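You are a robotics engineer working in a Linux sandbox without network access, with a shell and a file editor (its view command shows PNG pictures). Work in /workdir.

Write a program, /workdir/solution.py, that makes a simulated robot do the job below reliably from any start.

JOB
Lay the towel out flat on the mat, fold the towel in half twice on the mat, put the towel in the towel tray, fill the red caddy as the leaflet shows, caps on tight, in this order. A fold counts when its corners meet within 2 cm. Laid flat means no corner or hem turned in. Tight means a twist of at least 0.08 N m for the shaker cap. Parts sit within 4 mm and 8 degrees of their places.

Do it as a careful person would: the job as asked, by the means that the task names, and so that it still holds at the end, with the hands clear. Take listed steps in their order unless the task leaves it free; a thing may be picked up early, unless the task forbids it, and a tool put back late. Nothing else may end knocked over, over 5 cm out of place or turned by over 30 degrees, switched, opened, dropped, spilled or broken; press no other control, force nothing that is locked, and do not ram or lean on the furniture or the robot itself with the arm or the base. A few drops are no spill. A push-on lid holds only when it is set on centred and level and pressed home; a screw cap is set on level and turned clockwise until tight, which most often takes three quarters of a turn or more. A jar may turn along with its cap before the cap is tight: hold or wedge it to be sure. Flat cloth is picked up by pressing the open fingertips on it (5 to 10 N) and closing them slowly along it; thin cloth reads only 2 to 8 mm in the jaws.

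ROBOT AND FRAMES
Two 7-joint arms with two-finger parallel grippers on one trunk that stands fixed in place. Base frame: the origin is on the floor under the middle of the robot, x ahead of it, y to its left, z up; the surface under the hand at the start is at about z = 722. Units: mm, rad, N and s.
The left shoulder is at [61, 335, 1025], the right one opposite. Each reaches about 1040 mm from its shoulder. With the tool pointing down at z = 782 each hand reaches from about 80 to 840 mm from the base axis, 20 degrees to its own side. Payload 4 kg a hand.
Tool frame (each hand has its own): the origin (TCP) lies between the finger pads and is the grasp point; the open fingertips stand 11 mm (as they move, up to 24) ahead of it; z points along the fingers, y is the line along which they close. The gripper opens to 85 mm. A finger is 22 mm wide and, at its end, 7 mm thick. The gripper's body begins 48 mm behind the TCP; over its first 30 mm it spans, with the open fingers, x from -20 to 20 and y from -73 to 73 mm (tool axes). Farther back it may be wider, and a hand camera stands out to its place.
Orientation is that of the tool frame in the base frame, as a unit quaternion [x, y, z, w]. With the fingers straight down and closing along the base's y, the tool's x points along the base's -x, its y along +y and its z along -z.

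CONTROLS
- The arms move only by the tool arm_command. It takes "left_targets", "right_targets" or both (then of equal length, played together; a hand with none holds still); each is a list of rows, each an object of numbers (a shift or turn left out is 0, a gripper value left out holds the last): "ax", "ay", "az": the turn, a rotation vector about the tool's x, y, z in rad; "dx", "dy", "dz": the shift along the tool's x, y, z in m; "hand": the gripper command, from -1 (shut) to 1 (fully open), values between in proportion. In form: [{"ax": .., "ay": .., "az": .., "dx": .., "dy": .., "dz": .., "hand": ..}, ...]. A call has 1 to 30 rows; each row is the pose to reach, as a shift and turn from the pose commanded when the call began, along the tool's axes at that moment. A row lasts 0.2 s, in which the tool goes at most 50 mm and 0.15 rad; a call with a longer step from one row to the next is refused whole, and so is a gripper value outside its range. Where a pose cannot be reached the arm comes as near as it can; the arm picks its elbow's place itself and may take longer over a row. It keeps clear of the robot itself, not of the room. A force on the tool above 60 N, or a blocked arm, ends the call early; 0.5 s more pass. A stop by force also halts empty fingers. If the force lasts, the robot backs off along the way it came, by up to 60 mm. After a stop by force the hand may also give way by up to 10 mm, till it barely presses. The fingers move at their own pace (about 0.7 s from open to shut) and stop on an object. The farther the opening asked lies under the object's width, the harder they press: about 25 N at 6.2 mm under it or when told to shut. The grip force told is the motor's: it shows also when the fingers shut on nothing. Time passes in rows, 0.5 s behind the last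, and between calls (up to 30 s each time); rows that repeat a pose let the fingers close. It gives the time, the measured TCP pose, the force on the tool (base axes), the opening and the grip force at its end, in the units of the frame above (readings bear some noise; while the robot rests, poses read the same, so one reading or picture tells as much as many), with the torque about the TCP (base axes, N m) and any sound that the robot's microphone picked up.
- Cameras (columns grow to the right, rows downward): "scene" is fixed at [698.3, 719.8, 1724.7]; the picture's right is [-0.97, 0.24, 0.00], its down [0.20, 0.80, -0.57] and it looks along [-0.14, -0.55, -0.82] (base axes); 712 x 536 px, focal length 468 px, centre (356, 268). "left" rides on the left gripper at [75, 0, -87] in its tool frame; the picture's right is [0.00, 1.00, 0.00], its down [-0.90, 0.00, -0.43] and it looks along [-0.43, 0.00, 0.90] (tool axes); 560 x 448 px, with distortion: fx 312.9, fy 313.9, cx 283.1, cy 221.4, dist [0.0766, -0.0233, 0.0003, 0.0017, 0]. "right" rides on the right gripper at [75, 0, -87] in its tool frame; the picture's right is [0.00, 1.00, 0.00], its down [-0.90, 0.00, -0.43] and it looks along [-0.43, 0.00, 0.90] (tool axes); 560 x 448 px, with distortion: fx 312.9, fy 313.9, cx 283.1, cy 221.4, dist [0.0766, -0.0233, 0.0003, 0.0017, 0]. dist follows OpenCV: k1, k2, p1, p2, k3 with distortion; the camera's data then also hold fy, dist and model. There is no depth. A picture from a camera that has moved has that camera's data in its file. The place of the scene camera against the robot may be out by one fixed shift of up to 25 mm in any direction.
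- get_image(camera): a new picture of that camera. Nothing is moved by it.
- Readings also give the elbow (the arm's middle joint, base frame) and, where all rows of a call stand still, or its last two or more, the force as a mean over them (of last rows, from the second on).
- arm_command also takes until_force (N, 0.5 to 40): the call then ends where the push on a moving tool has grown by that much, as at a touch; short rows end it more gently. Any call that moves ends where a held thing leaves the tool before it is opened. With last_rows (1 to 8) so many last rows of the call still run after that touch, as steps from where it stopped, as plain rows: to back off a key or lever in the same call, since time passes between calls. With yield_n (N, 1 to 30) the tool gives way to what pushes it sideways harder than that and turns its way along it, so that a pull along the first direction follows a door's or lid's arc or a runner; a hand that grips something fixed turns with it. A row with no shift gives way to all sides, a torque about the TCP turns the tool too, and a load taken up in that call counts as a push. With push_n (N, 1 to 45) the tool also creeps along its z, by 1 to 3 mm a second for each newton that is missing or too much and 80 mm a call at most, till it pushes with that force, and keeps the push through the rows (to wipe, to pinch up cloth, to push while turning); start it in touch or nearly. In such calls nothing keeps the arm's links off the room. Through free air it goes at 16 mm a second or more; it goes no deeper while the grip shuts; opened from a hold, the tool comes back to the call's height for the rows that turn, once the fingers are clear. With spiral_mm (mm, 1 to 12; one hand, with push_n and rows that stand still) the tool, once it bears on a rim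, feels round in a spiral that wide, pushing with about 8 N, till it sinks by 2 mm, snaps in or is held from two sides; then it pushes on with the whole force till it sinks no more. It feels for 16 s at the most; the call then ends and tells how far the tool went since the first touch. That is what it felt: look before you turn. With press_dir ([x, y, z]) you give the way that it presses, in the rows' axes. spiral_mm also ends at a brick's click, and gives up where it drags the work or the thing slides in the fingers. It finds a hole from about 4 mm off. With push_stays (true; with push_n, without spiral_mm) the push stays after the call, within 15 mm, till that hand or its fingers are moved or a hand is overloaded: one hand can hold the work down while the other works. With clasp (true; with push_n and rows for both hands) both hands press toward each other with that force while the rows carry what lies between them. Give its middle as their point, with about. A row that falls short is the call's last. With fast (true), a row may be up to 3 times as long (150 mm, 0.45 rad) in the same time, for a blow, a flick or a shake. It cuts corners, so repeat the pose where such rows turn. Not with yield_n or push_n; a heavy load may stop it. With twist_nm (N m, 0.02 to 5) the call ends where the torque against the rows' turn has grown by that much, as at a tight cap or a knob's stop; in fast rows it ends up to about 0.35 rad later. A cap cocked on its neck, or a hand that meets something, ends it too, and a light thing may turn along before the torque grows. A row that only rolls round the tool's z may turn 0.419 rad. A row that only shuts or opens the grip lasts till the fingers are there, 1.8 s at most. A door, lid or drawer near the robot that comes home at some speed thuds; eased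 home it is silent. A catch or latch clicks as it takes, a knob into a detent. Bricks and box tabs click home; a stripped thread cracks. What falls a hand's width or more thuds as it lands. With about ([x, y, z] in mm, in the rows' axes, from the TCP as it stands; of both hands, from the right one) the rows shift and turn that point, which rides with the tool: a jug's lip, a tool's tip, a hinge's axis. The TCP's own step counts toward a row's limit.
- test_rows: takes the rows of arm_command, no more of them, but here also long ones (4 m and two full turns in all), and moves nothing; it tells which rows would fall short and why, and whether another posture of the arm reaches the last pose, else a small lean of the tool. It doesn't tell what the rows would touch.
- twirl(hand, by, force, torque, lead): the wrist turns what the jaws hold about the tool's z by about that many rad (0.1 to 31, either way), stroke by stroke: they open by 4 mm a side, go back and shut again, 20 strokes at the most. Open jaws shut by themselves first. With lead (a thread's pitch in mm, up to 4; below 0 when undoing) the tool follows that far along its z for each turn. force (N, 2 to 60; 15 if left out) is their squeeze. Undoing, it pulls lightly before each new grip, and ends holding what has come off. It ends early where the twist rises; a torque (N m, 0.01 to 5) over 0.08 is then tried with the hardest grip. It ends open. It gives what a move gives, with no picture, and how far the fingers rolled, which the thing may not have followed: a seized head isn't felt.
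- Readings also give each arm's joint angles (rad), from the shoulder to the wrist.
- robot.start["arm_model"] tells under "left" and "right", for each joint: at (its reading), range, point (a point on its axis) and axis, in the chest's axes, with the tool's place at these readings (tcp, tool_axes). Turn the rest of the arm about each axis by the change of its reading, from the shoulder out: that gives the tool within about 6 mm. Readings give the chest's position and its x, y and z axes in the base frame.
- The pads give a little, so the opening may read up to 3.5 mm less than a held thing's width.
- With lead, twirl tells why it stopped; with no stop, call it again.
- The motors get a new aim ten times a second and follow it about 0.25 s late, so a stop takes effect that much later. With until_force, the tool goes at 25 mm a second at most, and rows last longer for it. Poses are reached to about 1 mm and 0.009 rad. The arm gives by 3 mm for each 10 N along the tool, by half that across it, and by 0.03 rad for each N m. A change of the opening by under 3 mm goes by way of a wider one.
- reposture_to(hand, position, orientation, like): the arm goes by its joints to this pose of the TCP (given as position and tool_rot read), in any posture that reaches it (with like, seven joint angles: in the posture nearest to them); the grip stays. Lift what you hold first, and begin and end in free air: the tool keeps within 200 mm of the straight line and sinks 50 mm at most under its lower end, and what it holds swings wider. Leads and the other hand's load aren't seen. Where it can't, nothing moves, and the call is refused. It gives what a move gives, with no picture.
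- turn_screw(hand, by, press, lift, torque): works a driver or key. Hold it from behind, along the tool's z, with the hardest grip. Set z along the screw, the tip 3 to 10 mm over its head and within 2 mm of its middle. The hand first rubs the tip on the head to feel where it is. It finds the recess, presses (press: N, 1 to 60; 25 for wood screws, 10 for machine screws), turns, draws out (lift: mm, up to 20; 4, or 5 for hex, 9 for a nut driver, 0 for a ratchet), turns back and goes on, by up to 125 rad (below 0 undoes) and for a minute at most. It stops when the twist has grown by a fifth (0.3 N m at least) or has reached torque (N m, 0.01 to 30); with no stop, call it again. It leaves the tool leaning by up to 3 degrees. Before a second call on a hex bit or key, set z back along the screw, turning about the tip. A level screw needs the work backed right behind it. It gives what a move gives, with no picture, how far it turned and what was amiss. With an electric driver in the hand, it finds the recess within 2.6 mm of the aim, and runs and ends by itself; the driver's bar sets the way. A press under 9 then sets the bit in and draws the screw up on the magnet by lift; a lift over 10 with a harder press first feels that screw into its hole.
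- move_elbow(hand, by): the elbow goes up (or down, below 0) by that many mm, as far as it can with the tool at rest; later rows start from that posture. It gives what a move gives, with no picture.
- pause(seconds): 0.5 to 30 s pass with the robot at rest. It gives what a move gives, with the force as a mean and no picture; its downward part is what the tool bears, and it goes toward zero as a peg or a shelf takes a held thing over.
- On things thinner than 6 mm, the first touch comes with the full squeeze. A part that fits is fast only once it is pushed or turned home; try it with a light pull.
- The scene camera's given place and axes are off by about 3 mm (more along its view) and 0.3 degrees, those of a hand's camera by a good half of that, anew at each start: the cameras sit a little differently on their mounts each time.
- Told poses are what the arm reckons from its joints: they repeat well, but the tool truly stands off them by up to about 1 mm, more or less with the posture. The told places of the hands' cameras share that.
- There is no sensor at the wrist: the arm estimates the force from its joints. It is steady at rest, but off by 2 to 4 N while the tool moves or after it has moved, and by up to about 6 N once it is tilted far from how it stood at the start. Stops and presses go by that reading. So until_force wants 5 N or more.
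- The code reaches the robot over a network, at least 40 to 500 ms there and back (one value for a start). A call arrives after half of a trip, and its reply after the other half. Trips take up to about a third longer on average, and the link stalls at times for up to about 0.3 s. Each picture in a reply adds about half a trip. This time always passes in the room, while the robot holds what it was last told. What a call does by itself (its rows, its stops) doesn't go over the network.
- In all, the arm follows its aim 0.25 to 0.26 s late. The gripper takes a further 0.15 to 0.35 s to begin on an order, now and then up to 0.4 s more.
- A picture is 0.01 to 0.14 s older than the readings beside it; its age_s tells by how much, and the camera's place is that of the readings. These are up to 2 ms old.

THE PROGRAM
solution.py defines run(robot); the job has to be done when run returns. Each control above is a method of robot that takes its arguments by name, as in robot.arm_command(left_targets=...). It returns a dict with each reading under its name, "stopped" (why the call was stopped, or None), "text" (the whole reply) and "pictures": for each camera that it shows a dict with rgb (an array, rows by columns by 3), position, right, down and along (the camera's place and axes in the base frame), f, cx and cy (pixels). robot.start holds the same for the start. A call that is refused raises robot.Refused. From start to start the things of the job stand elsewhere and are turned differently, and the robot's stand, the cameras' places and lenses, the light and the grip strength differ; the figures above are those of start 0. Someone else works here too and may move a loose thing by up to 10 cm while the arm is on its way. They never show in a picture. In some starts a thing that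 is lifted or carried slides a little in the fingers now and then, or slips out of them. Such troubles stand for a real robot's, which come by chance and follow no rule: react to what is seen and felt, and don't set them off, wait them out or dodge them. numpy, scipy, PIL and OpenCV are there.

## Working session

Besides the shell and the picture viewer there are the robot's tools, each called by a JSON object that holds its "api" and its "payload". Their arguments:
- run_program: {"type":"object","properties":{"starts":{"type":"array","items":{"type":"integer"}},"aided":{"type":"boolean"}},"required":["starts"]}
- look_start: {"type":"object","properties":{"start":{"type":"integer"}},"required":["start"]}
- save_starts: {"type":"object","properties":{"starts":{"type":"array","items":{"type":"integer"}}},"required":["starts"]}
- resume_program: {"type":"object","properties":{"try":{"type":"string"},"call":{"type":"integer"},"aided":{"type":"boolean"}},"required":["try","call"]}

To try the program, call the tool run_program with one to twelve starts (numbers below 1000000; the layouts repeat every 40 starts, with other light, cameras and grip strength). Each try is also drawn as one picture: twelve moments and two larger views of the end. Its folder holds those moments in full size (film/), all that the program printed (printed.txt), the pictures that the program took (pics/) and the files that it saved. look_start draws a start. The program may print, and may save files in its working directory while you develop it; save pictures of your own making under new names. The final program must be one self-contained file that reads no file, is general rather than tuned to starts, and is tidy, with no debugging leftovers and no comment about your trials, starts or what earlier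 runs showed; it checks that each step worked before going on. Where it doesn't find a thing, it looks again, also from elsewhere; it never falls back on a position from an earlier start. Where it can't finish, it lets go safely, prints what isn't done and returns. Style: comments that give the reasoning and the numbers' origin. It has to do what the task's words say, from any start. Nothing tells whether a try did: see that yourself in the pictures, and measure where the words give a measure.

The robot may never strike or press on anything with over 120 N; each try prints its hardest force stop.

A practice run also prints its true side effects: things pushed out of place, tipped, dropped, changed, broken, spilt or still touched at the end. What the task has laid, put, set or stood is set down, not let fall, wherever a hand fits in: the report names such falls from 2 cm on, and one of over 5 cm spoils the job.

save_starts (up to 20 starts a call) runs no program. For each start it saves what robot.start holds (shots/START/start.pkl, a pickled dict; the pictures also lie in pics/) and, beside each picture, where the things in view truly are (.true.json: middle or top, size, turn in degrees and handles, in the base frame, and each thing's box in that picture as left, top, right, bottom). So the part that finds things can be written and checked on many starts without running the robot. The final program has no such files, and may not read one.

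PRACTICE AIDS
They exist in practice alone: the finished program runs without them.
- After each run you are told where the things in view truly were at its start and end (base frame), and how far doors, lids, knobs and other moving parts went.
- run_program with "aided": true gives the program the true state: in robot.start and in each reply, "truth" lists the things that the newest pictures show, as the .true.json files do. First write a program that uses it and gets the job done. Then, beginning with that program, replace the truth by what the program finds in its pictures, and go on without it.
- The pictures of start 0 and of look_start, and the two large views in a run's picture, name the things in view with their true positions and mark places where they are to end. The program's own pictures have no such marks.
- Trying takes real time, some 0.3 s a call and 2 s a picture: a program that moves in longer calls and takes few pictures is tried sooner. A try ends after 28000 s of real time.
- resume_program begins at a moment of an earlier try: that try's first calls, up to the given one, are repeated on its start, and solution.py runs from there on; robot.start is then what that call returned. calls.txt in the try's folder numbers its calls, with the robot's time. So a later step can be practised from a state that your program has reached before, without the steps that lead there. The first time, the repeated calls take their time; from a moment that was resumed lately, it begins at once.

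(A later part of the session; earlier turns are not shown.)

```bash
cd /workdir && cat src/d_towel.py
```

```text
class Outline:
    """The towel's border as one picture shows it, anticlockwise with a point every 2 mm."""

    def __init__(self, view, near=None, z=MAT_Z + 2.0):
        lines = [view.on_plane(c, z)[:, :2] for c in contours_of(yellowness(view.rgb), 300.0)]
        # The roll of hazard tape is yellow too, but covers less than half of this area.
        lines = [line for line in lines if abs(area_of(line)) > 6000.0
                 and (near is None or np.linalg.norm(line - near, axis=1).min() < 300.0)]
        if not lines:
            raise Setback("the towel isn't in view")
        self.points = resampled(lines[0], 2.0)
        self.cut = view.hidden(view.project(np.c_[self.points, np.full(len(self.points), z)]))
        self.area = area_of(self.points)
        self.middle = self.points.mean(0)

    def tips(self):
        return [i for i in tips_of(self.points, 12, 2.25) if not self.cut[i]]

    def stretch(self, index, first, last):
        """The points from `first` to `last` mm along the border from point `index`; below 0 goes backward."""
        steps = np.arange(first, last, 2.0 * np.sign(last)) / 2.0
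        return self.points[(index + steps.astype(int)) % len(self.points)]

    def marks(self):
        """Indices of the points farthest out toward the corners of the smallest enclosing rectangle."""
        along = np.radians(cv2.minAreaRect(self.points.astype(np.float32))[2])
        return [int(np.argmax(self.points @ heading(along + np.pi / 4 + k * np.pi / 2))) for k in range(4)]

    def quad(self):
        """The corners at which the lines along the four sides cross."""
        count, lines = len(self.points), []
        for a, b in zip(self.marks, np.roll(self.marks, -1)):
            lines.append(fit_line(self.points[np.arange(a + 6, a + max((b - a) % count - 6, 12)) % count]))
        return np.array([crossing(lines[k - 1], lines[k]) for k in range(4)])

    def side(self, way, corners=None):
        """The two corners, anticlockwise, of the side that faces `way`."""
        corners = self.quad if corners is None else corners
        return max(zip(corners, np.roll(corners, -1, 0)), key=lambda ends: -left_of(unit(ends[1] - ends[0])) @ way)

    def size(self):
        """The lengths of the two sides along x and of the two along y."""
        return [[norm(np.subtract(*self.side(way * sign))) for sign in (1.0, -1.0)] for way in (LEFT, AHEAD)]

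    def flaw(self, way):
        """The widest gap between the quad and the border on the half that faces `way`. A corner or a
        hem that is turned in leaves one."""
        frame = resampled(np.repeat(self.quad, 3, 0), 3.0)
        frame = np.vstack([frame, self.quad])
        frame = frame[(frame - self.middle) @ way > 0.0]
        return float(np.linalg.norm(frame[:, None] - self.points, axis=2).min(1).max())

    def mismatch(self, way, depth, width):
        """How far the corners of a towel that is folded toward `way` lie apart at the most. Folded
        truly it is `depth` deep and `width` wide. A layer that reaches further does so at the other's
        cost, so that counts twice."""
        a, b = self.side(way)
        along = unit(b - a)
        across, deep = (self.points - (a + b) / 2) @ along, (self.points - a) @ left_of(along)
        sideways = max(np.ptp(across[deep > 0.7 * depth]) - width, 0.0) if deep.max() > 0.8 * depth else depth
        return max(float(np.hypot(2.0 * (deep[across * sign > 0.25 * width].max(initial=0.0) - depth), sideways))
                   for sign in (1.0, -1.0))


def inward(hand, lean):
    """Fingers swung toward the other arm and a little ahead, the camera outside and below."""
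    way = -SIDE[hand] * 1.3
    return tool(way + np.pi, heading(way) * lean)


class Cloth:
    """What the hands do with cloth, wherever it lies."""
    back, shift, band = 0.5, 0.0, 32.0

    def __init__(self, arms):
        self.arms = arms

    def tip(self, hand):
        pos, rot = self.arms.pose(hand)
        return pos + rot[:, 2] * FINGERTIP

    def holds(self, hand):
        return 0.25 < self.arms.width(hand) < 25.0      # empty jaws read 0, a single layer about 1.5 mm

    def check_hold(self, hands):
        for hand in hands:
            if not self.holds(hand):
                raise Setback("the %s hand doesn't hold the towel" % hand)

    def holding(self, hand, tip, yaw, lean=(0.0, 0.0), way=None, room=0.0):
        """The pose with the fingertips' lower edge at `tip`; they are 22 mm wide. The fingers lean further
        along `way` (else away from the shoulder) as far as the reach demands, also `room` mm back along them."""
        kin = self.arms.kin[hand]
        way = unit((tip - kin.shoulder)[:2]) if way is None else way
        for more in sorted(np.arange(-1.3, 1.31, 0.05), key=abs):
            rot = tool(yaw, lean + way * more)
            pos = tip + UP * 11.0 * abs(rot[2, 0]) - rot[:, 2] * FINGERTIP
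            if all(kin.reaches(pos - rot[:, 2] * back, rot) for back in (0.0, room)):
                return pos, rot
        raise Setback("the %s hand can't reach the towel at %s" % (hand, np.round(tip)))

    def pinching(self, hand, xy, yaw, splay=0.0, z=MAT_Z):
        """The pose for a pinch. The fingers lean only about the line they close along, so that both
        tips meet the mat."""
        return self.holding(hand, at(xy, z + 2.0), yaw, heading(yaw) * splay, heading(yaw), 60.0)

    def pinch(self, poses, shifts=None, opening=PINCH_OPENING, push=7.0):
        """Presses open fingertips on the cloth and shuts them slowly. shifts: how a hand moves per mm
        that a finger closes."""
        arms, widths = self.arms, np.r_[opening, opening, np.linspace(opening, 0.0, 6), 0.0, 0.0]
        arms.travel({h: (p - r[:, 2] * 55.0, r) for h, (p, r) in poses.items()}, {h: opening for h in poses})
        if not arms.move_both({h: (p + UP * 10.0, r) for h, (p, r) in poses.items()}, step=5.0, until_force=14.0):
            raise Setback("the fingers met something hard above the towel")
        arms.move_both(poses, step=5.0)
        arms.play({h: [(at(p[:2] + (shifts[h] * (opening - w) / 2 if shifts else 0.0), arms.pos(h)[2]), r) for w in widths]
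                   for h, (p, r) in poses.items()}, {h: widths for h in poses}, push_n=push)
        self.check_hold(poses)

    def unpinch(self, shifts, slack):
        """The pinch backward: pressing on, the fingers spread the gathered cloth again and draw it
        `slack` mm further."""
        arms, opening = self.arms, PINCH_OPENING + 4.0
        widths = np.r_[0.0, 0.0, 0.0, np.linspace(0.0, opening, 6), opening, opening]
        arms.play({h: [(arms.pos(h) + at(shift, 0.0) * w * (0.5 + slack / opening), arms.pose(h)[1]) for w in widths]
                   for h, shift in shifts.items()}, {h: widths for h in shifts}, push_n=5.0)

    def rise(self, hands, by):
        """Up, and back toward the shoulder where an outstretched arm has no room to go straight up."""
        arms, goals = self.arms, {}
        for hand in hands:
            pos, rot = arms.pose(hand)
            back = at(unit((arms.kin[hand].shoulder - pos)[:2]), 0.0)
            ends = [pos + UP * by + back * d for d in (0.0, 15.0, 30.0, 60.0, 90.0)]
            goals[hand] = (next((p for p in ends if arms.kin[hand].reaches(p, rot)), ends[-1]), rot)
        arms.move_both(goals)

    def sweep(self, stations, step=35.0):
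        """The hands through stations (each a pose per hand) without a halt, in step, holding the towel."""
        arms, paths = self.arms, {h: [] for h in stations[0]}
        for station in stations:
            starts = {h: path[-1] if path else arms.pose(h) for h, path in paths.items()}
            rows = max(len(arms.line(h, *station[h], step, starts[h])) for h in paths)
            for h in paths:
                paths[h] += arms.line(h, *station[h], step, starts[h], rows)
        if not arms.play(paths) and any(norm(arms.pos(h) - path[-1][0]) > 8.0 for h, path in paths.items()):
            raise Setback("the arms stopped short with the towel")
        self.check_hold(paths)

    def lay_down(self, end, way, hang, drag, floor=MAT_Z, last=4.0, clear=0.0, lean=None):
        """Lifts the held edge till the towel hangs `hang` mm long, and lays it down traveling along `way`,
        so that the middle between the fingertips ends at `end`, `last` mm up. The first `drag` mm draw
        the lower edge out behind, where it would else curl under. lean(hand, xy, z): how the fingers
        lean on the way, if not as they took the towel."""
        centre = (self.tip("left") + self.tip("right"))[:2] / 2
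        half = self.tip("left")[:2] - centre
        spin = wrap(angle_of(left_of(way)) - angle_of(half), np.pi)
        grasps = {h: yaw_and_lean(self.arms.pose(h)[1]) for h in HANDS}

        def station(xy, z, share=1.0):
            spun = turn(UP * spin * share)[:2, :2]
            return {h: self.holding(h, at(xy + spun @ half * SIDE[h], floor + z), yaw + spin * share,
                                    spun @ (lean(h, xy, z) if lean else own)) for h, (yaw, own) in grasps.items()}
        first = end - way * (hang + drag)
        self.sweep([station(centre, hang + 35.0 + clear, 0.0)], 30.0)
        self.sweep([station((centre + first) / 2, hang + 40.0 + clear, 0.5), station(first, hang + 30.0 + clear)], 30.0)
        self.sweep([station(first + way * 10.0, hang + 15.0), station(first + way * 45.0, hang - 25.0),
                    station(end - way * 70.0, 45.0), station(end - way * 25.0, last + 10.0)], 25.0)
        self.sweep([station(end - way * 12.0, last + 4.0), station(end, last)], 8.0)

    def lay_leftward(self, end, hang, drag, floor=MAT_Z, clear=0.0):
        """For hands one behind the other. The left hand is the nearer one: aloft it lies the flatter the
        further right it is, to pass under the right arm. Both land leaning back, since a sharp bend at the
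        fingertips would hold the lower layers back. They then slide off the fold, which falls flat."""
        def lean(hand, xy, z):
            aloft = np.clip(0.5 - xy[1] / 900.0, 0.55, 1.0) if hand == "left" else 0.2
            return vec(0.25 if hand == "left" else -0.12, -aloft if z > 50.0 else -self.back)
        arms, widths = self.arms, np.linspace(0.0, 26.0, 4)
        self.lay_down(end, LEFT, hang, drag, floor, 8.0, clear, lean)
        poses = {h: arms.pose(h) for h in HANDS}
        arms.play({h: [(p + UP * 0.3 * w, r) for w in widths] for h, (p, r) in poses.items()}, {h: widths for h in HANDS})
        arms.move_both({h: (arms.pos(h) - r[:, 2] * 45.0, r) for h, (_, r) in poses.items()}, step=15.0)
        arms.move_both({"left": (arms.pos("left") + vec(-20.0, 60.0, 90.0), poses["left"][1]),
                        "right": (arms.pos("right") + vec(0.0, -40.0, 90.0), tool(0.0))})

    def release(self, way, opening=44.0):
        """Opens while going on along `way`, so that the rear finger stays put and pushes no layer back."""
        arms, widths = self.arms, np.linspace(0.0, opening, 5)
        arms.play({h: [(arms.pos(h) + at(way * w / 2, w / 10), arms.pose(h)[1]) for w in widths] for h in HANDS},
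                  {h: widths for h in HANDS})
        self.rise(HANDS, 90.0)


class Towel(Cloth):
    """Spreads, folds and stows the towel with both hands."""

    def __init__(self, arms, mat):
        super().__init__(arms)
        self.mat = mat
        # Parts may stand on the mat's left, so the towel's lane runs along the mat's right edge.
        self.lane = mat[1] - MAT_SIZE[1] / 2 + TOWEL[1] / 2 + 20.0
        # Nearer than this the hands would crowd the trunk.
        self.near = max(mat[0] - MAT_SIZE[0] / 2 + 15.0, 317.0)
        self.hub = vec(590.0, self.lane)    # where both arms reach high and low
        self.tried = []

    def park(self, hand):
        return vec(430.0, self.lane + SIDE[hand] * 380.0, 1080.0), tool(0.0)

    def survey(self, centre, distance, hand="left", z=MAT_Z + 2.0):
        """The whole outline from above."""
        arms = self.arms
        for _ in range(3):
            # From the side the left camera has the towel's length across its picture.
            yaw = 0.0 if hand == "right" else -np.pi / 2 if centre[1] < self.mat[1] else None
            arms.travel({hand: arms.look_pose(hand, at(centre, z), distance, yaw, 135.0),
                         OTHER[hand]: self.park(OTHER[hand])}, {h: FULL_OPEN for h in HANDS})
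            outline = Outline(arms.look(hand), centre, z)
            if not outline.cut.any():
                break
            centre, distance = outline.middle, min(distance + 70.0, 640.0)
        return outline

    def put_down(self):
        """Lowers what the hands hold onto the near part of the lane and lets go."""
        arms, spot = self.arms, vec(self.near + 130.0, self.lane - 20.0)
        holders = [h for h in HANDS if self.holds(h)]
        for hand in HANDS:
            if hand not in holders:
                if arms.pos(hand)[2] < 850.0:
                    self.rise([hand], 120.0)
                arms.travel({hand: self.park(hand)}, {hand: FULL_OPEN})
        if not holders:
            return
        if min(arms.pos(h)[2] for h in holders) > MAT_Z + 90.0:
            half = np.clip(norm(arms.pos("left") - arms.pos("right")) / 2 - 10.0, 80.0, 170.0) * (len(holders) - 1)
            for xy, z in ((spot + AHEAD * 130.0, max(arms.pos(holders[0])[2] - 200.0, 900.0)), (spot, MAT_Z + 70.0)):
                arms.travel({h: (at(xy + LEFT * SIDE[h] * half, z), inward(h, 0.5)) for h in holders})
        arms.grip(holders, 60.0)
        self.rise(holders, 130.0)

    # From a heap to a towel held by a short edge.

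    def lift_heap(self, outline, obstacles, floor=MAT_Z):
        """The left hand takes the heap near its rim, since a towel hung by its rim has one clearly
        lowest corner. Places where it has missed before count as worse."""
        arms, shoulder = self.arms, self.arms.kin["left"].shoulder[:2]
        inner = [p + left_of(unit(q - p)) * 22.0 for p, q in zip(outline.points[::4], np.roll(outline.points, -4, 0)[::4])]
        polygon = outline.points.astype(np.float32)
        inner = [p for p in inner if cv2.pointPolygonTest(polygon, tuple(map(float, p)), True) > 19.0] or [outline.middle]

        def cost(xy):
            nearest = np.linalg.norm(obstacles[:, :2] - xy, axis=1).min(initial=1e3)
            return (norm(xy - shoulder) + 0.7 * abs(xy[1] - outline.middle[1]) + 3.0 * max(70.0 - nearest, 0.0)
                    + sum(200.0 for p in self.tried if norm(p - xy) < 45.0))
        for xy, aside in itertools.product(sorted(inner, key=cost), (0.0, 0.7, -0.7)):
            yaw = angle_of(xy - shoulder) + aside
            try:
                pos, rot = self.pinching("left", xy, yaw, z=floor)
            except Setback:
                continue
            if all(hand_clearance(pos - rot[:, 2] * back, rot, 60.0, obstacles) > 8.0 for back in (0.0, 40.0, 80.0)):
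< truncated lines 266-268 >
...he hand has no room at the towel")
        self.tried.append(xy)
        arms.travel({"left": (pos - rot[:, 2] * 130.0, rot)}, {"left": 60.0})
        self.pinch({"left": (pos, rot)}, opening=60.0)
        # Up over the heap's middle, so that the towel peels off and sweeps over nothing beside it.
        middle = (xy + outline.middle) / 2
        self.sweep([{"left": self.holding("left", at(p, z), yaw)} for p, z in
                    ((xy, 830.0), (middle, 980.0), (0.75 * middle + 0.25 * self.hub, 1180.0))])
        arms.travel({"left": (at(self.hub, HANG_Z), inward("left", 1.2))})
        self.check_hold(["left"])

    def lowest_point(self, views):
        """The towel's point that is lowest as seen from the line between the cameras: all pictures
        show that same point, so its place is sharp."""
        origin = views[0].origin
        level = at(unit(self.hub - origin[:2]), 0.0)

        def elevation(points):
            return (points[:, 2] - origin[2]) / ((points - origin) @ level)
        points = carve(views, grid(at(self.hub - 150.0, HANG_Z - 540.0), at(self.hub + 150.0, HANG_Z - 100.0), 4.0))
        if len(points) < 200:
            raise Setback("the hanging towel isn't in view")
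        # Specks that hang free of the towel aren't part of it.
        cells = np.round((points - points.min(0)) / 4.0).astype(int)
        solid = np.zeros(cells.max(0) + 1, bool)
        solid[tuple(cells.T)] = True
        labels = ndimage.label(ndimage.binary_dilation(solid), np.ones((3, 3, 3)))[0][tuple(cells.T)]
        points = points[labels == np.argmax(np.bincount(labels))]
        rough = points[np.argmin(elevation(points))]
        points = np.vstack([rough, carve(views, grid(rough - 21.0, rough + 21.0, 1.5))])
        return np.median(points[elevation(points) < elevation(points).min() + 0.008], axis=0)

    def lowest_corner(self, taker, guess):
        """Three pictures from side by side, with the camera a little under the corner."""
        arms, rot = self.arms, inward(taker, 1.5)
        camera_z = guess - 12.0
        for _ in range(3):
            views = []
            for side in (0.0, -70.0, 70.0):
                pos = at(self.hub, camera_z + 69.0) - rot[:, 2] * 190.0 + rot[:, 1] * side
                arms.travel({taker: (pos, rot)}, {taker: FULL_OPEN})
                views.append(arms.look(taker))
            try:
                tip = self.lowest_point(views)
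            except Setback:     # a towel that is still folded hangs short
                camera_z, tip = min(camera_z + 130.0, HANG_Z - 150.0), None
                continue
            if -30.0 < tip[2] - camera_z < 45.0:
                break
            camera_z = max(tip[2] - (20.0 if tip[2] > camera_z else 40.0), 900.0)
        if tip is None:
            raise Setback("the hanging towel isn't in view")
        return tip

    def take_lowest_corner(self, taker, guess):
        arms, rot = self.arms, inward(taker, 1.5)
        for attempt in range(3):
            tip = self.lowest_corner(taker, guess)
            guess = tip[2]
            goal = tip + UP * (14.0 + 4.0 * attempt) + rot[:, 2] * 3.0
            arms.play({taker: arms.route(taker, [(goal - rot[:, 2] * 100.0, rot), (goal, rot)], 30.0)})
            arms.grip(taker, 0.0)
            if self.holds(taker):
                return
            arms.move(taker, goal - rot[:, 2] * 100.0, grip=FULL_OPEN)
        raise Setback("the fingers missed the towel's lowest corner")

    def find_diagonal(self):
        """Hand over hand to the lowest corner, till the hands hold opposite corners. Those are 500 mm
        apart and the long edge is only 400, so the taut length tells. Returns a width just short of it."""
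        arms, holder, guess = self.arms, "left", HANG_Z - 335.0

        def level(width):
            return {h: (at(self.hub + vec(-40.0, SIDE[h] * width / 2), 1220.0), inward(h, 0.8)) for h in HANDS}
        for _ in range(6):
            taker = OTHER[holder]
            self.take_lowest_corner(taker, guess)
            apart = norm(arms.pos("left") - arms.pos("right"))
            # Level first, so that an end which is let go doesn't fall over the other hand.
            arms.move_both(level(max(apart - 15.0, 160.0)))
            if apart > 365.0 and all(self.holds(h) for h in HANDS):
                arms.move_both(level(520.0), step=7.0, until_force=6.0)
                width = norm(arms.pos("left") - arms.pos("right")) - 7.0
                if all(self.holds(h) for h in HANDS) and width > 440.0:
                    return width
            if not self.holds(taker):
                taker, holder = holder, taker
            arms.move_both(level(max(0.6 * apart, 160.0)))
            arms.grip(holder, 60.0)
            arms.travel({holder: (at(self.hub + vec(-60.0, SIDE[holder] * 280.0), 1120.0), inward(holder, 1.2)),
                         taker: (at(self.hub, HANG_Z), inward(taker, 1.2))})
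            holder, guess = taker, HANG_Z - 418.0
            self.check_hold([holder])
        raise Setback("the hands didn't get to opposite corners")

    def corner_grasp(self, hand, tip, along, inside):
        """A pinch beside a corner, closing along the edge. The inner finger stays put while the outer
        one gathers the corner, so the edge between the hands isn't strained."""
        xy = tip + (along + inside) * CORNER_INSET + along * (PINCH_OPENING / 2 - 4.0)
        return self.pinching(hand, xy, angle_of(along * -SIDE[hand]) - np.pi / 2)

    def change_to_edge(self, width):
        """Held by its diagonal, the towel hangs as two triangles. Their tips are drawn out on the
        mat, and the right hand changes to the one that shares a short edge with the left hand's corner."""
        arms = self.arms
        y, x = self.lane - 20.0, max(self.mat[0] - 200.0, 380.0)

        def held(x, left, right):
            return {h: (vec(x, y + SIDE[h] * width / 2, z), inward(h, 0.5)) for h, z in zip(HANDS, (left, right))}
        self.sweep([held(x + 250.0, 1000.0, 1000.0)], 45.0)
        self.sweep([held(x + 215.0, 945.0, 945.0), held(x + 60.0, 850.0, 830.0), held(x, 840.0, 795.0)], 30.0)
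        arms.grip("right", 50.0)
        self.rise(["right"], 130.0)
        # In a 295 x 395 mm towel that corner lies 177 mm along the diagonal and 236 mm off it.
        expected = vec(x + 160.0, y + width / 2 - 165.0)
        arms.travel({"right": arms.look_pose("right", at(expected, MAT_Z), 300.0, 0.5)}, {"right": FULL_OPEN})
        outline = Outline(arms.look("right"), expected)
        tips = [i for i in outline.tips() if norm(outline.points[i] - expected) < 110.0]
        if not tips:
            raise Setback("the towel's third corner isn't in view")
        index = max(tips, key=lambda i: outline.points[i] @ vec(0.85, 0.5))
        along = fit_line(outline.stretch(index, 10.0, 70.0))[1]
        self.pinch({"right": self.corner_grasp("right", outline.points[index], along, left_of(along))}, {"right": along})
        arms.move("right", (arms.pos("right") + arms.pos("left")) / 2 + vec(40.0, -70.0, 60.0))

    # Laying it flat.

    def draw_flat(self, way, width, first=False):
        """Hangs the towel by the held short edge and draws it over the mat, away from the robot (way 1)
        or toward it (-1): the held edge leads, and the drag straightens the rest. At the first pass the
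        left hand has its corner by the very tip, taken in the air, and only lets go."""
        arms = self.arms
        pinched, drag, y = (["right"], 0.0, self.lane + 20.0) if first else (HANDS, 60.0, self.lane)
        hang = TOWEL[0]
        end = self.near + (hang - CORNER_INSET if way > 0 else CORNER_INSET)
        land, middle = end - way * drag, float(np.clip(end - way * 400.0, 380.0, 620.0))

        def held(x, z, width, leans=None):
            return {h: self.holding(h, vec(x, y + SIDE[h] * width / 2, MAT_Z + z), 0.0 if h in pinched else 1.4,
                                    leans[h] if leans else AHEAD * 0.3 * (z > 100.0),
                                    AHEAD if h in pinched and z < 100.0 else None) for h in HANDS}
        self.sweep([held(middle, 250.0, width - 12.0), held(middle, hang + 35.0, width - 4.0)], 45.0)
        # A taut edge lets the towel hang without pleats.
        arms.move_both(held(middle, hang + 35.0, 262.0 if first else width + 35.0), step=4.0, until_force=6.0)
        width = norm(self.tip("left") - self.tip("right")) - 5.0
        leans = {h: yaw_and_lean(rot)[1] for h, (_, rot) in held(end, 3.0, width + 60.0).items()}
        start = end - way * (hang + 60.0)
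        self.sweep([held(start, hang + 5.0, width)], 30.0)
        # The hem first brushes the mat, which turns it back. Coming down steeply it would curl under.
        self.sweep([held(start + way * 8.0, hang - 12.0, width), held(start + way * 50.0, hang - 38.0, width),
                    held(start + way * 110.0, hang - 115.0, width),
                    held(land - way * 70.0, 55.0, width, leans), held(land, 26.0, width, leans)], 30.0)
        # Landing inward lays the tips that stick out of the pinches outward.
        self.sweep([held(land, 13.0, width - 10.0, leans), held(land, 3.0, width - 24.0, leans)], 8.0)
        if first:
            arms.grip("left", 50.0)
        self.unpinch({h: LEFT * SIDE[h] for h in pinched}, 15.0)
        if drag:    # the pressed fingertips draw out what has turned under at the held edge
            arms.play({h: arms.line(h, arms.pos(h) + at(AHEAD * way * drag, 0.0), step=20.0) for h in HANDS}, push_n=5.0)
        self.rise(HANDS, 110.0)

    def take_edge(self, outline, way):
        """Pinches both corners of the far (way 1) or near (-1) edge."""
        right, left = outline.side(AHEAD * way, outline.points[outline.marks])[::int(way)]
        if norm(left - right) < TOWEL[1] - 40.0:    # any nearer, and the hands would meet
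            raise Setback("the towel's edge is turned in too far")
        along = unit(left - right)
        inside = left_of(along) * way
        self.pinch({"right": self.corner_grasp("right", right, along, inside),
                    "left": self.corner_grasp("left", left, -along, inside)}, {"right": along, "left": -along})
        self.rise(HANDS, 120.0)

    def lay_flat(self):
        """From the hanging heap to a flat towel; returns its outline. The end that hangs free comes out
        clean, so each further pass holds the end that is clean already."""
        self.change_to_edge(self.find_diagonal())
        way = 1.0
        self.draw_flat(way, 194.0, first=True)      # the short edge less what the two grips have gathered
        for passes_left in range(5, -1, -1):
            outline = self.survey(vec(self.near + TOWEL[0] / 2, self.lane), 480.0)
            (length, width), flaws = np.min(outline.size(), 1), {w: outline.flaw(AHEAD * w) for w in (1.0, -1.0)}
            if length > TOWEL[0] - 9.0 and width > TOWEL[1] - 9.0 and max(flaws.values()) < 8.0:
                return outline
            if not passes_left or width < TOWEL[1] - 30.0 or outline.area < 0.8 * np.prod(TOWEL):
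                raise Setback("the towel doesn't lie flat")
            way = min(flaws, key=lambda w: flaws[w] + 6.0 * (w == way))
            self.take_edge(outline, way)
            self.draw_flat(way, norm(self.tip("left") - self.tip("right")) - 2.0)

    # Folding.

    def lift_middle(self, outline, left, opening, inset, splay, push, shift=0.0):
        """Each hand pinches the middle of a side (the left hand that which faces `left`), and the fold
        line rises as a ridge. Lifted, the two halves hang side by side and their corners meet by themselves."""
        ends = {h: np.mean(outline.side(left * SIDE[h]), 0) + shift for h in HANDS}
        out = {h: unit(ends[h] - ends[OTHER[h]]) for h in HANDS}
        self.pinch({h: self.pinching(h, ends[h] - out[h] * inset, angle_of(out[h]), -splay) for h in HANDS},
                   opening=opening, push=push)
        self.settle(HANDS)

    def settle(self, hands):
        """Four layers read under 5 mm. Jaws that read over 6 are jammed on a flat patch of the top layer, and the layers in the
        ridge under it are loose. A little twist buckles that patch."""
        arms = self.arms
        jammed = [h for h in hands if arms.width(h) > 6.0]
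        if jammed:
            arms.play({h: [(arms.pos(h) + UP * 3.0, arms.pose(h)[1] @ turn(UP * roll)) for roll in
                           (0.1, 0.2, 0.3, 0.18, 0.06, -0.06, -0.18, -0.3, -0.2, -0.1, 0.0)] for h in jammed})

    def fold_first(self, flat, tolerance):
        """Along x, so that the hems end near the robot. Returns the outline."""
        x = max(self.near + 65.0, 390.0)
        # A pinch gathers half its opening of each hanging half.
        self.lift_middle(flat, LEFT, PINCH_OPENING, 14.0, 0.0, 7.0)
        self.lay_down(vec(x + 175.0, self.lane), AHEAD, 175.0, 75.0)
        self.release(AHEAD)
        once = self.survey(vec(x + 100.0, self.lane), 380.0)
        if once.mismatch(AHEAD, 199.0, 296.0) > tolerance:
            raise Setback("the corners don't meet after the first fold")
        return once

    def fold_second(self, once, tolerance):
        """Along y, so that all four corners end at the near right. Returns the outline."""
        end = vec(max(once.middle[0], 490.0), self.mat[1] - 45.0)
        # The hands work one behind the other, 145 mm apart, so they splay.
        self.lift_middle(once, -AHEAD, 60.0, 26.0, 0.22, 9.0, LEFT * self.shift)
        self.lay_leftward(end, 120.0, 75.0)
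        twice = self.survey(end - LEFT * 45.0, 330.0)
        if twice.mismatch(LEFT, 148.0, 200.0) > tolerance:
            raise Setback("the corners don't meet after the second fold")
        return twice

    # Into the tray.

    def take_fold(self, folded, band):
        """Both hands take the second fold, where all layers are joined. The inner fingers pin the towel
        `band` mm from it. The outer ones, set a little lower, scoop the fold up against them."""
        far, near = folded.side(LEFT)
        along, opening = unit(far - near), band + 14.0
        inside = -left_of(along)
        self.pinch({h: self.holding(h, at(corner + along * SIDE[h] * 16.0 + inside * (band - opening / 2), MAT_Z + 4.5),
                                    angle_of(-along * SIDE[h]), along * SIDE[h] * 0.08 + inside * 0.11, along, 60.0)
                    for h, corner in zip(HANDS, (near, far))}, {h: inside for h in HANDS}, opening, 8.0)
        self.settle(HANDS)

    def stow(self, folded, tray):
        """The towel hangs as it did for the second fold and is laid the same way round, so its layers
        end as they were. The tray's rim brushes the lower edge back."""
        self.take_fold(folded, self.band)
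        way = left_of(heading(tray[1]))
        self.lay_leftward(tray[0] + way * (75.0 - self.band), 150.0 - self.band, 55.0, TRAY_FLOOR, 15.0)
        return self.survey(tray[0], 330.0, "right", TRAY_FLOOR + 4.0)
```

```bash
cd /workdir && sed -n 262,272p src/d_towel.py; cat dev/e27.py dev/e20.py dev/tdbg.py dev/dbg.py dev/mk.sh dev/sum.sh dev/tv.sh
```

```text
                pos, rot = self.pinching("left", xy, yaw, z=floor)
            except Setback:
                continue
            if all(hand_clearance(pos - rot[:, 2] * back, rot, 60.0, obstacles) > 8.0 for back in (0.0, 40.0, 80.0)):
                break
        else:
            raise Setback("the hand has no room at the towel")
        self.tried.append(xy)
        arms.travel({"left": (pos - rot[:, 2] * 130.0, rot)}, {"left": 60.0})
        self.pinch({"left": (pos, rot)}, opening=60.0)
        # Up over the heap's middle, so that the towel peels off and sweeps over nothing beside it.
import json
def layers(tag,A,cam='scene'):
    A.picture(cam); C=own()[ORDER]; d=max(norm(a-b) for a in C for b in C)
    log('R',tag,round(d),str(R0(C-np.r_[C[:,:2].mean(0),C[:,2].min()])).replace(', ',','),'z',round(C[:,2].min()-722),[A.width(h) for h in HANDS])
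def start(robot):
    A,T=resumed(robot); O=json.load(open('/workdir/dev/order.json'))
    ORDER[:]=O[min(O,key=lambda k:norm(np.array(eval(k))-own()[0]))]
    return A,T,Outline(A.look('left'))
VAR=[('y',26,0.2,20),('x',28,0.15,7),('x',36,0.12,11)]
def body(robot):
    A,T,folded=start(robot); k=variant(); tray=T.mat+vec(-90,-395)
    kind,band,tilt,inset=VAR[k%len(VAR)]; log('R var',*VAR[k%len(VAR)]); layers('start',A)
    way=-LEFT; op=band+14
    near,far=folded.side(way); along=unit(far-near); c={'left':near,'right':far}; ins=left_of(along)
    yaws={}; leans={'left':vec(0.2,-0.6),'right':vec(-0.15,0.0)}
    for h in HANDS:
        inw=along*SIDE[h]
        if kind=='y': close,other,yaws[h]=ins,inw,angle_of(-inw)
        else: close,other,yaws[h]=inw,ins,angle_of(way)
        T.pinch({h:T.holding(h,at(c[h]+other*inset+close*(band-op/2),MAT_Z+2+op/2*tilt),yaws[h],close*tilt,other,60.0)},{h:close},op,8.0)
        T.sweep([{h:T.holding(h,T.tip(h)+UP*7,yaws[h],leans[h])}])
    layers('clamp',A,'left')
    mid=(T.tip('left')+T.tip('right'))[:2]/2; half=vec(-norm(T.tip('left')-T.tip('right'))/2,0.0)
    yaws={h:(yaws[h]-angle_of(along)) for h in HANDS}
    def st(xy,z): return {h:T.holding(h,at(xy+half*SIDE[h],MAT_Z+z),yaws[h],leans[h]) for h in HANDS}
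    end=tray+way*(80-(band if kind=='y' else inset))
    T.sweep([st(mid+way*25,25),st(tray-way*135,50),st(tray-way*80,50),st(tray+way*5,42),st(end,12)],20.0)
    layers('laid',A,'right')
    if kind=='y': T.release(way,30.0)
    else:
        widths=np.linspace(0,44,5)
        A.play({h:[(A.pos(h)+at(-along*SIDE[h]*w/2,w/10),A.pose(h)[1]) for w in widths] for h in HANDS},{h:widths for h in HANDS}); T.rise(HANDS,90.0)
    T.survey(tray,340.0,'right',TRAY_FLOOR+4.0); layers('end',A,'right')
def body(robot):
    A,T,K,heap,tray=setup(robot); log('R mat',R0(T.mat))
    done=0
    for k in range(4):
        try:
            o=T.survey(heap,420.0,z=735.0)
            T.lift_heap(o,np.zeros((0,3)))
            o=T.stow(T.fold_second(T.fold_first(T.lay_flat(),60.0),60.0),tray); o.mismatch(LEFT,148.0,200.0); return
        except Setback as e:
            log('R SETBACK',e); T.put_down(); heap=vec(T.near+190,T.lane)
import traceback
trace(Towel,'lift_heap','find_diagonal','change_to_edge','draw_flat','take_edge','lift_middle','take_fold','put_down','lay_down')
trace(Kit,'set_aside','calibrate')
def own(): return np.array(TRUTH['towel']['own_corners'])
def state():
    C=own(); d=sorted(norm(C[i]-C[j]) for i in range(4) for j in range(i)); e=sorted(norm((C[i]-C[j])[:2]) for i in range(4) for j in range(i))
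    return 'd3',R0(d),'d2',R0([e[1],e[-1]]),TRUTH['towel']['lies_open'],round(TRUTH['towel']['top_z']-722)
ORDER=[0,1,2,3]
def stack():
    C=own(); d=max(norm(a-b) for a in C for b in C)
    if d>200:
        right=sorted(np.argsort(C[:,1])[:2],key=lambda i:-C[i,2]); left=[min((j for j in range(4) if j not in right),key=lambda j:abs(norm(FLAT[0][j]-FLAT[0][i])-295)) for i in right]
        far=[FLAT[0][i][0]>FLAT[0][:,0].mean() for i in right]
        if far[0]: right=right[::-1]; left=left[::-1]
        ORDER[:]=[left[0],left[1],right[1],right[0]]
        return ['pairs',R0((C[left[1]]-C[left[0]])[:2]),R0((C[right[1]]-C[right[0]])[:2])]
    C=C[ORDER]; return [round(d),str(R0(C[:,:2]-C[:,:2].mean(0))).replace(', ',','),'dz',R0(np.ptp(C[:,2])),'top',round(TRUTH['towel']['top_z']-722)]
FLAT=[None]
_sv=Towel.survey
def _survey(self,centre,distance,*a,**k):
    o=_sv(self,centre,distance,*a,**k)
    if distance==480.0: FLAT[0]=own()
    if distance==480.0: log('R flat',R0(np.ravel(o.size())),R0([o.flaw(AHEAD),o.flaw(-AHEAD)]),round(o.area/120000,3),*state()[4:],'err',R0([np.linalg.norm(o.quad-c[:2],axis=1).min() for c in own()]))
    else: log('R seen',int(distance),R0(np.ravel(o.size())),*(stack() if distance<400 and FLAT[0] is not None else state()))
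    return o
Towel.survey=_survey
_mm=Outline.mismatch
def _mis(self,way,depth,width):
    r=_mm(self,way,depth,width); log('R mis',round(r),R0([depth,width])); return r
Outline.mismatch=_mis
_st=Towel.settle
def _settle(self,hands):
    w=[self.arms.width(h) for h in hands]; _st(self,hands); log('R w',w,[self.arms.width(h) for h in hands] if max(w)>6 else '')
Towel.settle=_settle
def setup(robot):
    A=Arms(robot); views=[]
    for x in (420,720):
        A.travel({'left':A.look_pose('left',vec(x,330,MAT_Z),540,0.0),'right':A.look_pose('right',vec(x,-170,MAT_Z),540,0.0)})
        views+=[A.look(h) for h in HANDS]
    mat=find_mat(views); T=Towel(A,mat); K=Kit(A,mat)
    K.caddy=find_caddy(views)
    near=mat+vec(-90,-395); A.travel({'right':A.look_pose('right',at(near,TRAY_TOP),520,0.0,135.0)}); tray=find_tray(A.look('right'),near+(30,-20))
    log('R tray',tray and (R0(tray[0]-near),round(tray[1],2)))
    A.travel({'right':T.park('right')})
    if K.caddy is None: K.scan()
    if K.caddy is not None: K.calibrate()
    return A,T,K,Outline(views[2],z=735.0).middle,(near,0.0)
def run(robot):
    try: body(robot)
    except Exception: log('R EXC',traceback.format_exc()[-300:].replace('\n','|'))
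def resumed(robot):
    s=dict(robot.start); s.update(robot.pause(seconds=0.5)); s['pictures']={}
    for h in HANDS+('scene',):
        r=robot.get_image(camera=h); s['pictures'][h]=r['pictures'][h]
        for t in r.get('truth') or []: TRUTH[t['name']]=t
    robot.start=s; A=Arms(robot); return A,Towel(A,vec(*TRUTH['mat']['top'][:2]))
def variant():
    k=int(open('/workdir/dev/counter.txt').read()); open('/workdir/dev/counter.txt','w').write(str(k+1)); return k


import time as _time
_play=Arms.play
_T0=_time.time()
_LOG=open('log.txt','w')
TRUTH={}
def log(*a):
    print(*a,file=_LOG,flush=True)
def R0(v): return np.round(np.asarray(v,float)).astype(int).tolist()
def R1(v): return np.round(np.asarray(v,float),1).tolist()
_N=[0]
def _dplay(self,paths,grips=None,**o):
    ok=_play(self,paths,grips,**o)
    s=' '.join('%s %s>%s w%.1f F%s'%(h[0],R0(p[-1][0]),R0(self.last[h+'_position']),self.width(h),R0(self.last[h+'_contact_force'])) for h,p in paths.items())
    ex=[l for l in self.last['text'].split('\n') if ':' not in l[:30] or 'sound' in l or 'heard' in l or 'stopped' in l]
    ex=[l.replace('approached as far as the arm can','')[:200] for l in ex if 'joints allow' not in l]
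    log('  [%.0f|%.0f] n%d'%(self.last['time'],_time.time()-_T0,max(len(p) for p in paths.values())),s.replace(', ',','),o or '',ex or '')
    return ok
Arms.play=_dplay
def _dpic(self,camera):
    r=self.robot.get_image(camera=camera)
    for t in r.get('truth') or []: TRUTH[t['name']]=t
    t=truth_of(r,'towel'); _N[0]+=1
    log('  pic',_N[0],camera,*(['T',str(R0(t['own_corners'])).replace(', ',','),t['lies_open'],t['top_z']] if t and _TOWEL[0] else []))
    return r['pictures'][camera]
_TOWEL=[True]
Arms.picture=_dpic
_rep=Arms.reposture
def _drep(self,hand,pos,rot):
    q=self.last[hand+'_joint angles']; ok=_rep(self,hand,pos,rot); log('  reposture',hand,R0(pos),q,'>',self.last[hand+'_joint angles'],ok); return ok
Arms.reposture=_drep
def truth_of(rep,name):
    for t in rep.get('truth') or []:
        if t['name']==name: return t
def _short(r):
    if isinstance(r,np.ndarray): return R1(r) if r.size<13 else 'array%s'%(r.shape,)
    if isinstance(r,float): return round(r,2)
    if isinstance(r,(list,tuple)): return [_short(x) for x in r][:8]
    if isinstance(r,dict): return {k:_short(v) for k,v in r.items()}
    if isinstance(r,(bool,int,str,np.bool_,type(None))): return r
    return getattr(r,'name',type(r).__name__)
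def trace(cls,*names):
    for n in names:
        def mk(f,n):
            def g(self,*a,**k):
                log('>',n,*[_short(x) for x in a if not callable(x)])
                r=f(self,*a,**k); log('<',n,_short(r)); return r
            return g
        setattr(cls,n,mk(getattr(cls,n),n))
cd /workdir; cat src/[a-y]_*.py dev/dbg.py "$@" > solution.py; python3 -m py_compile solution.py && echo built
cd /workdir; date; n=${2:-$(ls runs | tail -1 | cut -d_ -f1)}; for d in runs/${n}_*; do echo "== ${d#runs/} $(grep -o '^  \[[0-9|]*\]' $d/log.txt | tail -1) $(grep -c reposture $d/log.txt)rp $(grep -c 'out of reach' $d/log.txt)oor"; grep -E "${1:-^R}" $d/log.txt | cut -c1-${3:-150} | sed 's/, /,/g'; done
cd /workdir; for n in "$@"; do bash dev/sum.sh '^R [^ws]|^R start' $n | sed "s/'//g" | tail -n +2; done; cd dev; python3 - "$@" <<'F'
from lib import *
ims=[];lab=[]
for n in sys.argv[1:]:
    r=runs(n)[0]
    for f in before(r,'^R (clamp|laid|end)'): ims.append(cv2.imread(f)); lab.append(n+' '+f[-14:-4])
mont(ims,3,'/workdir/dev/a.png',0.75,lab)
F
```

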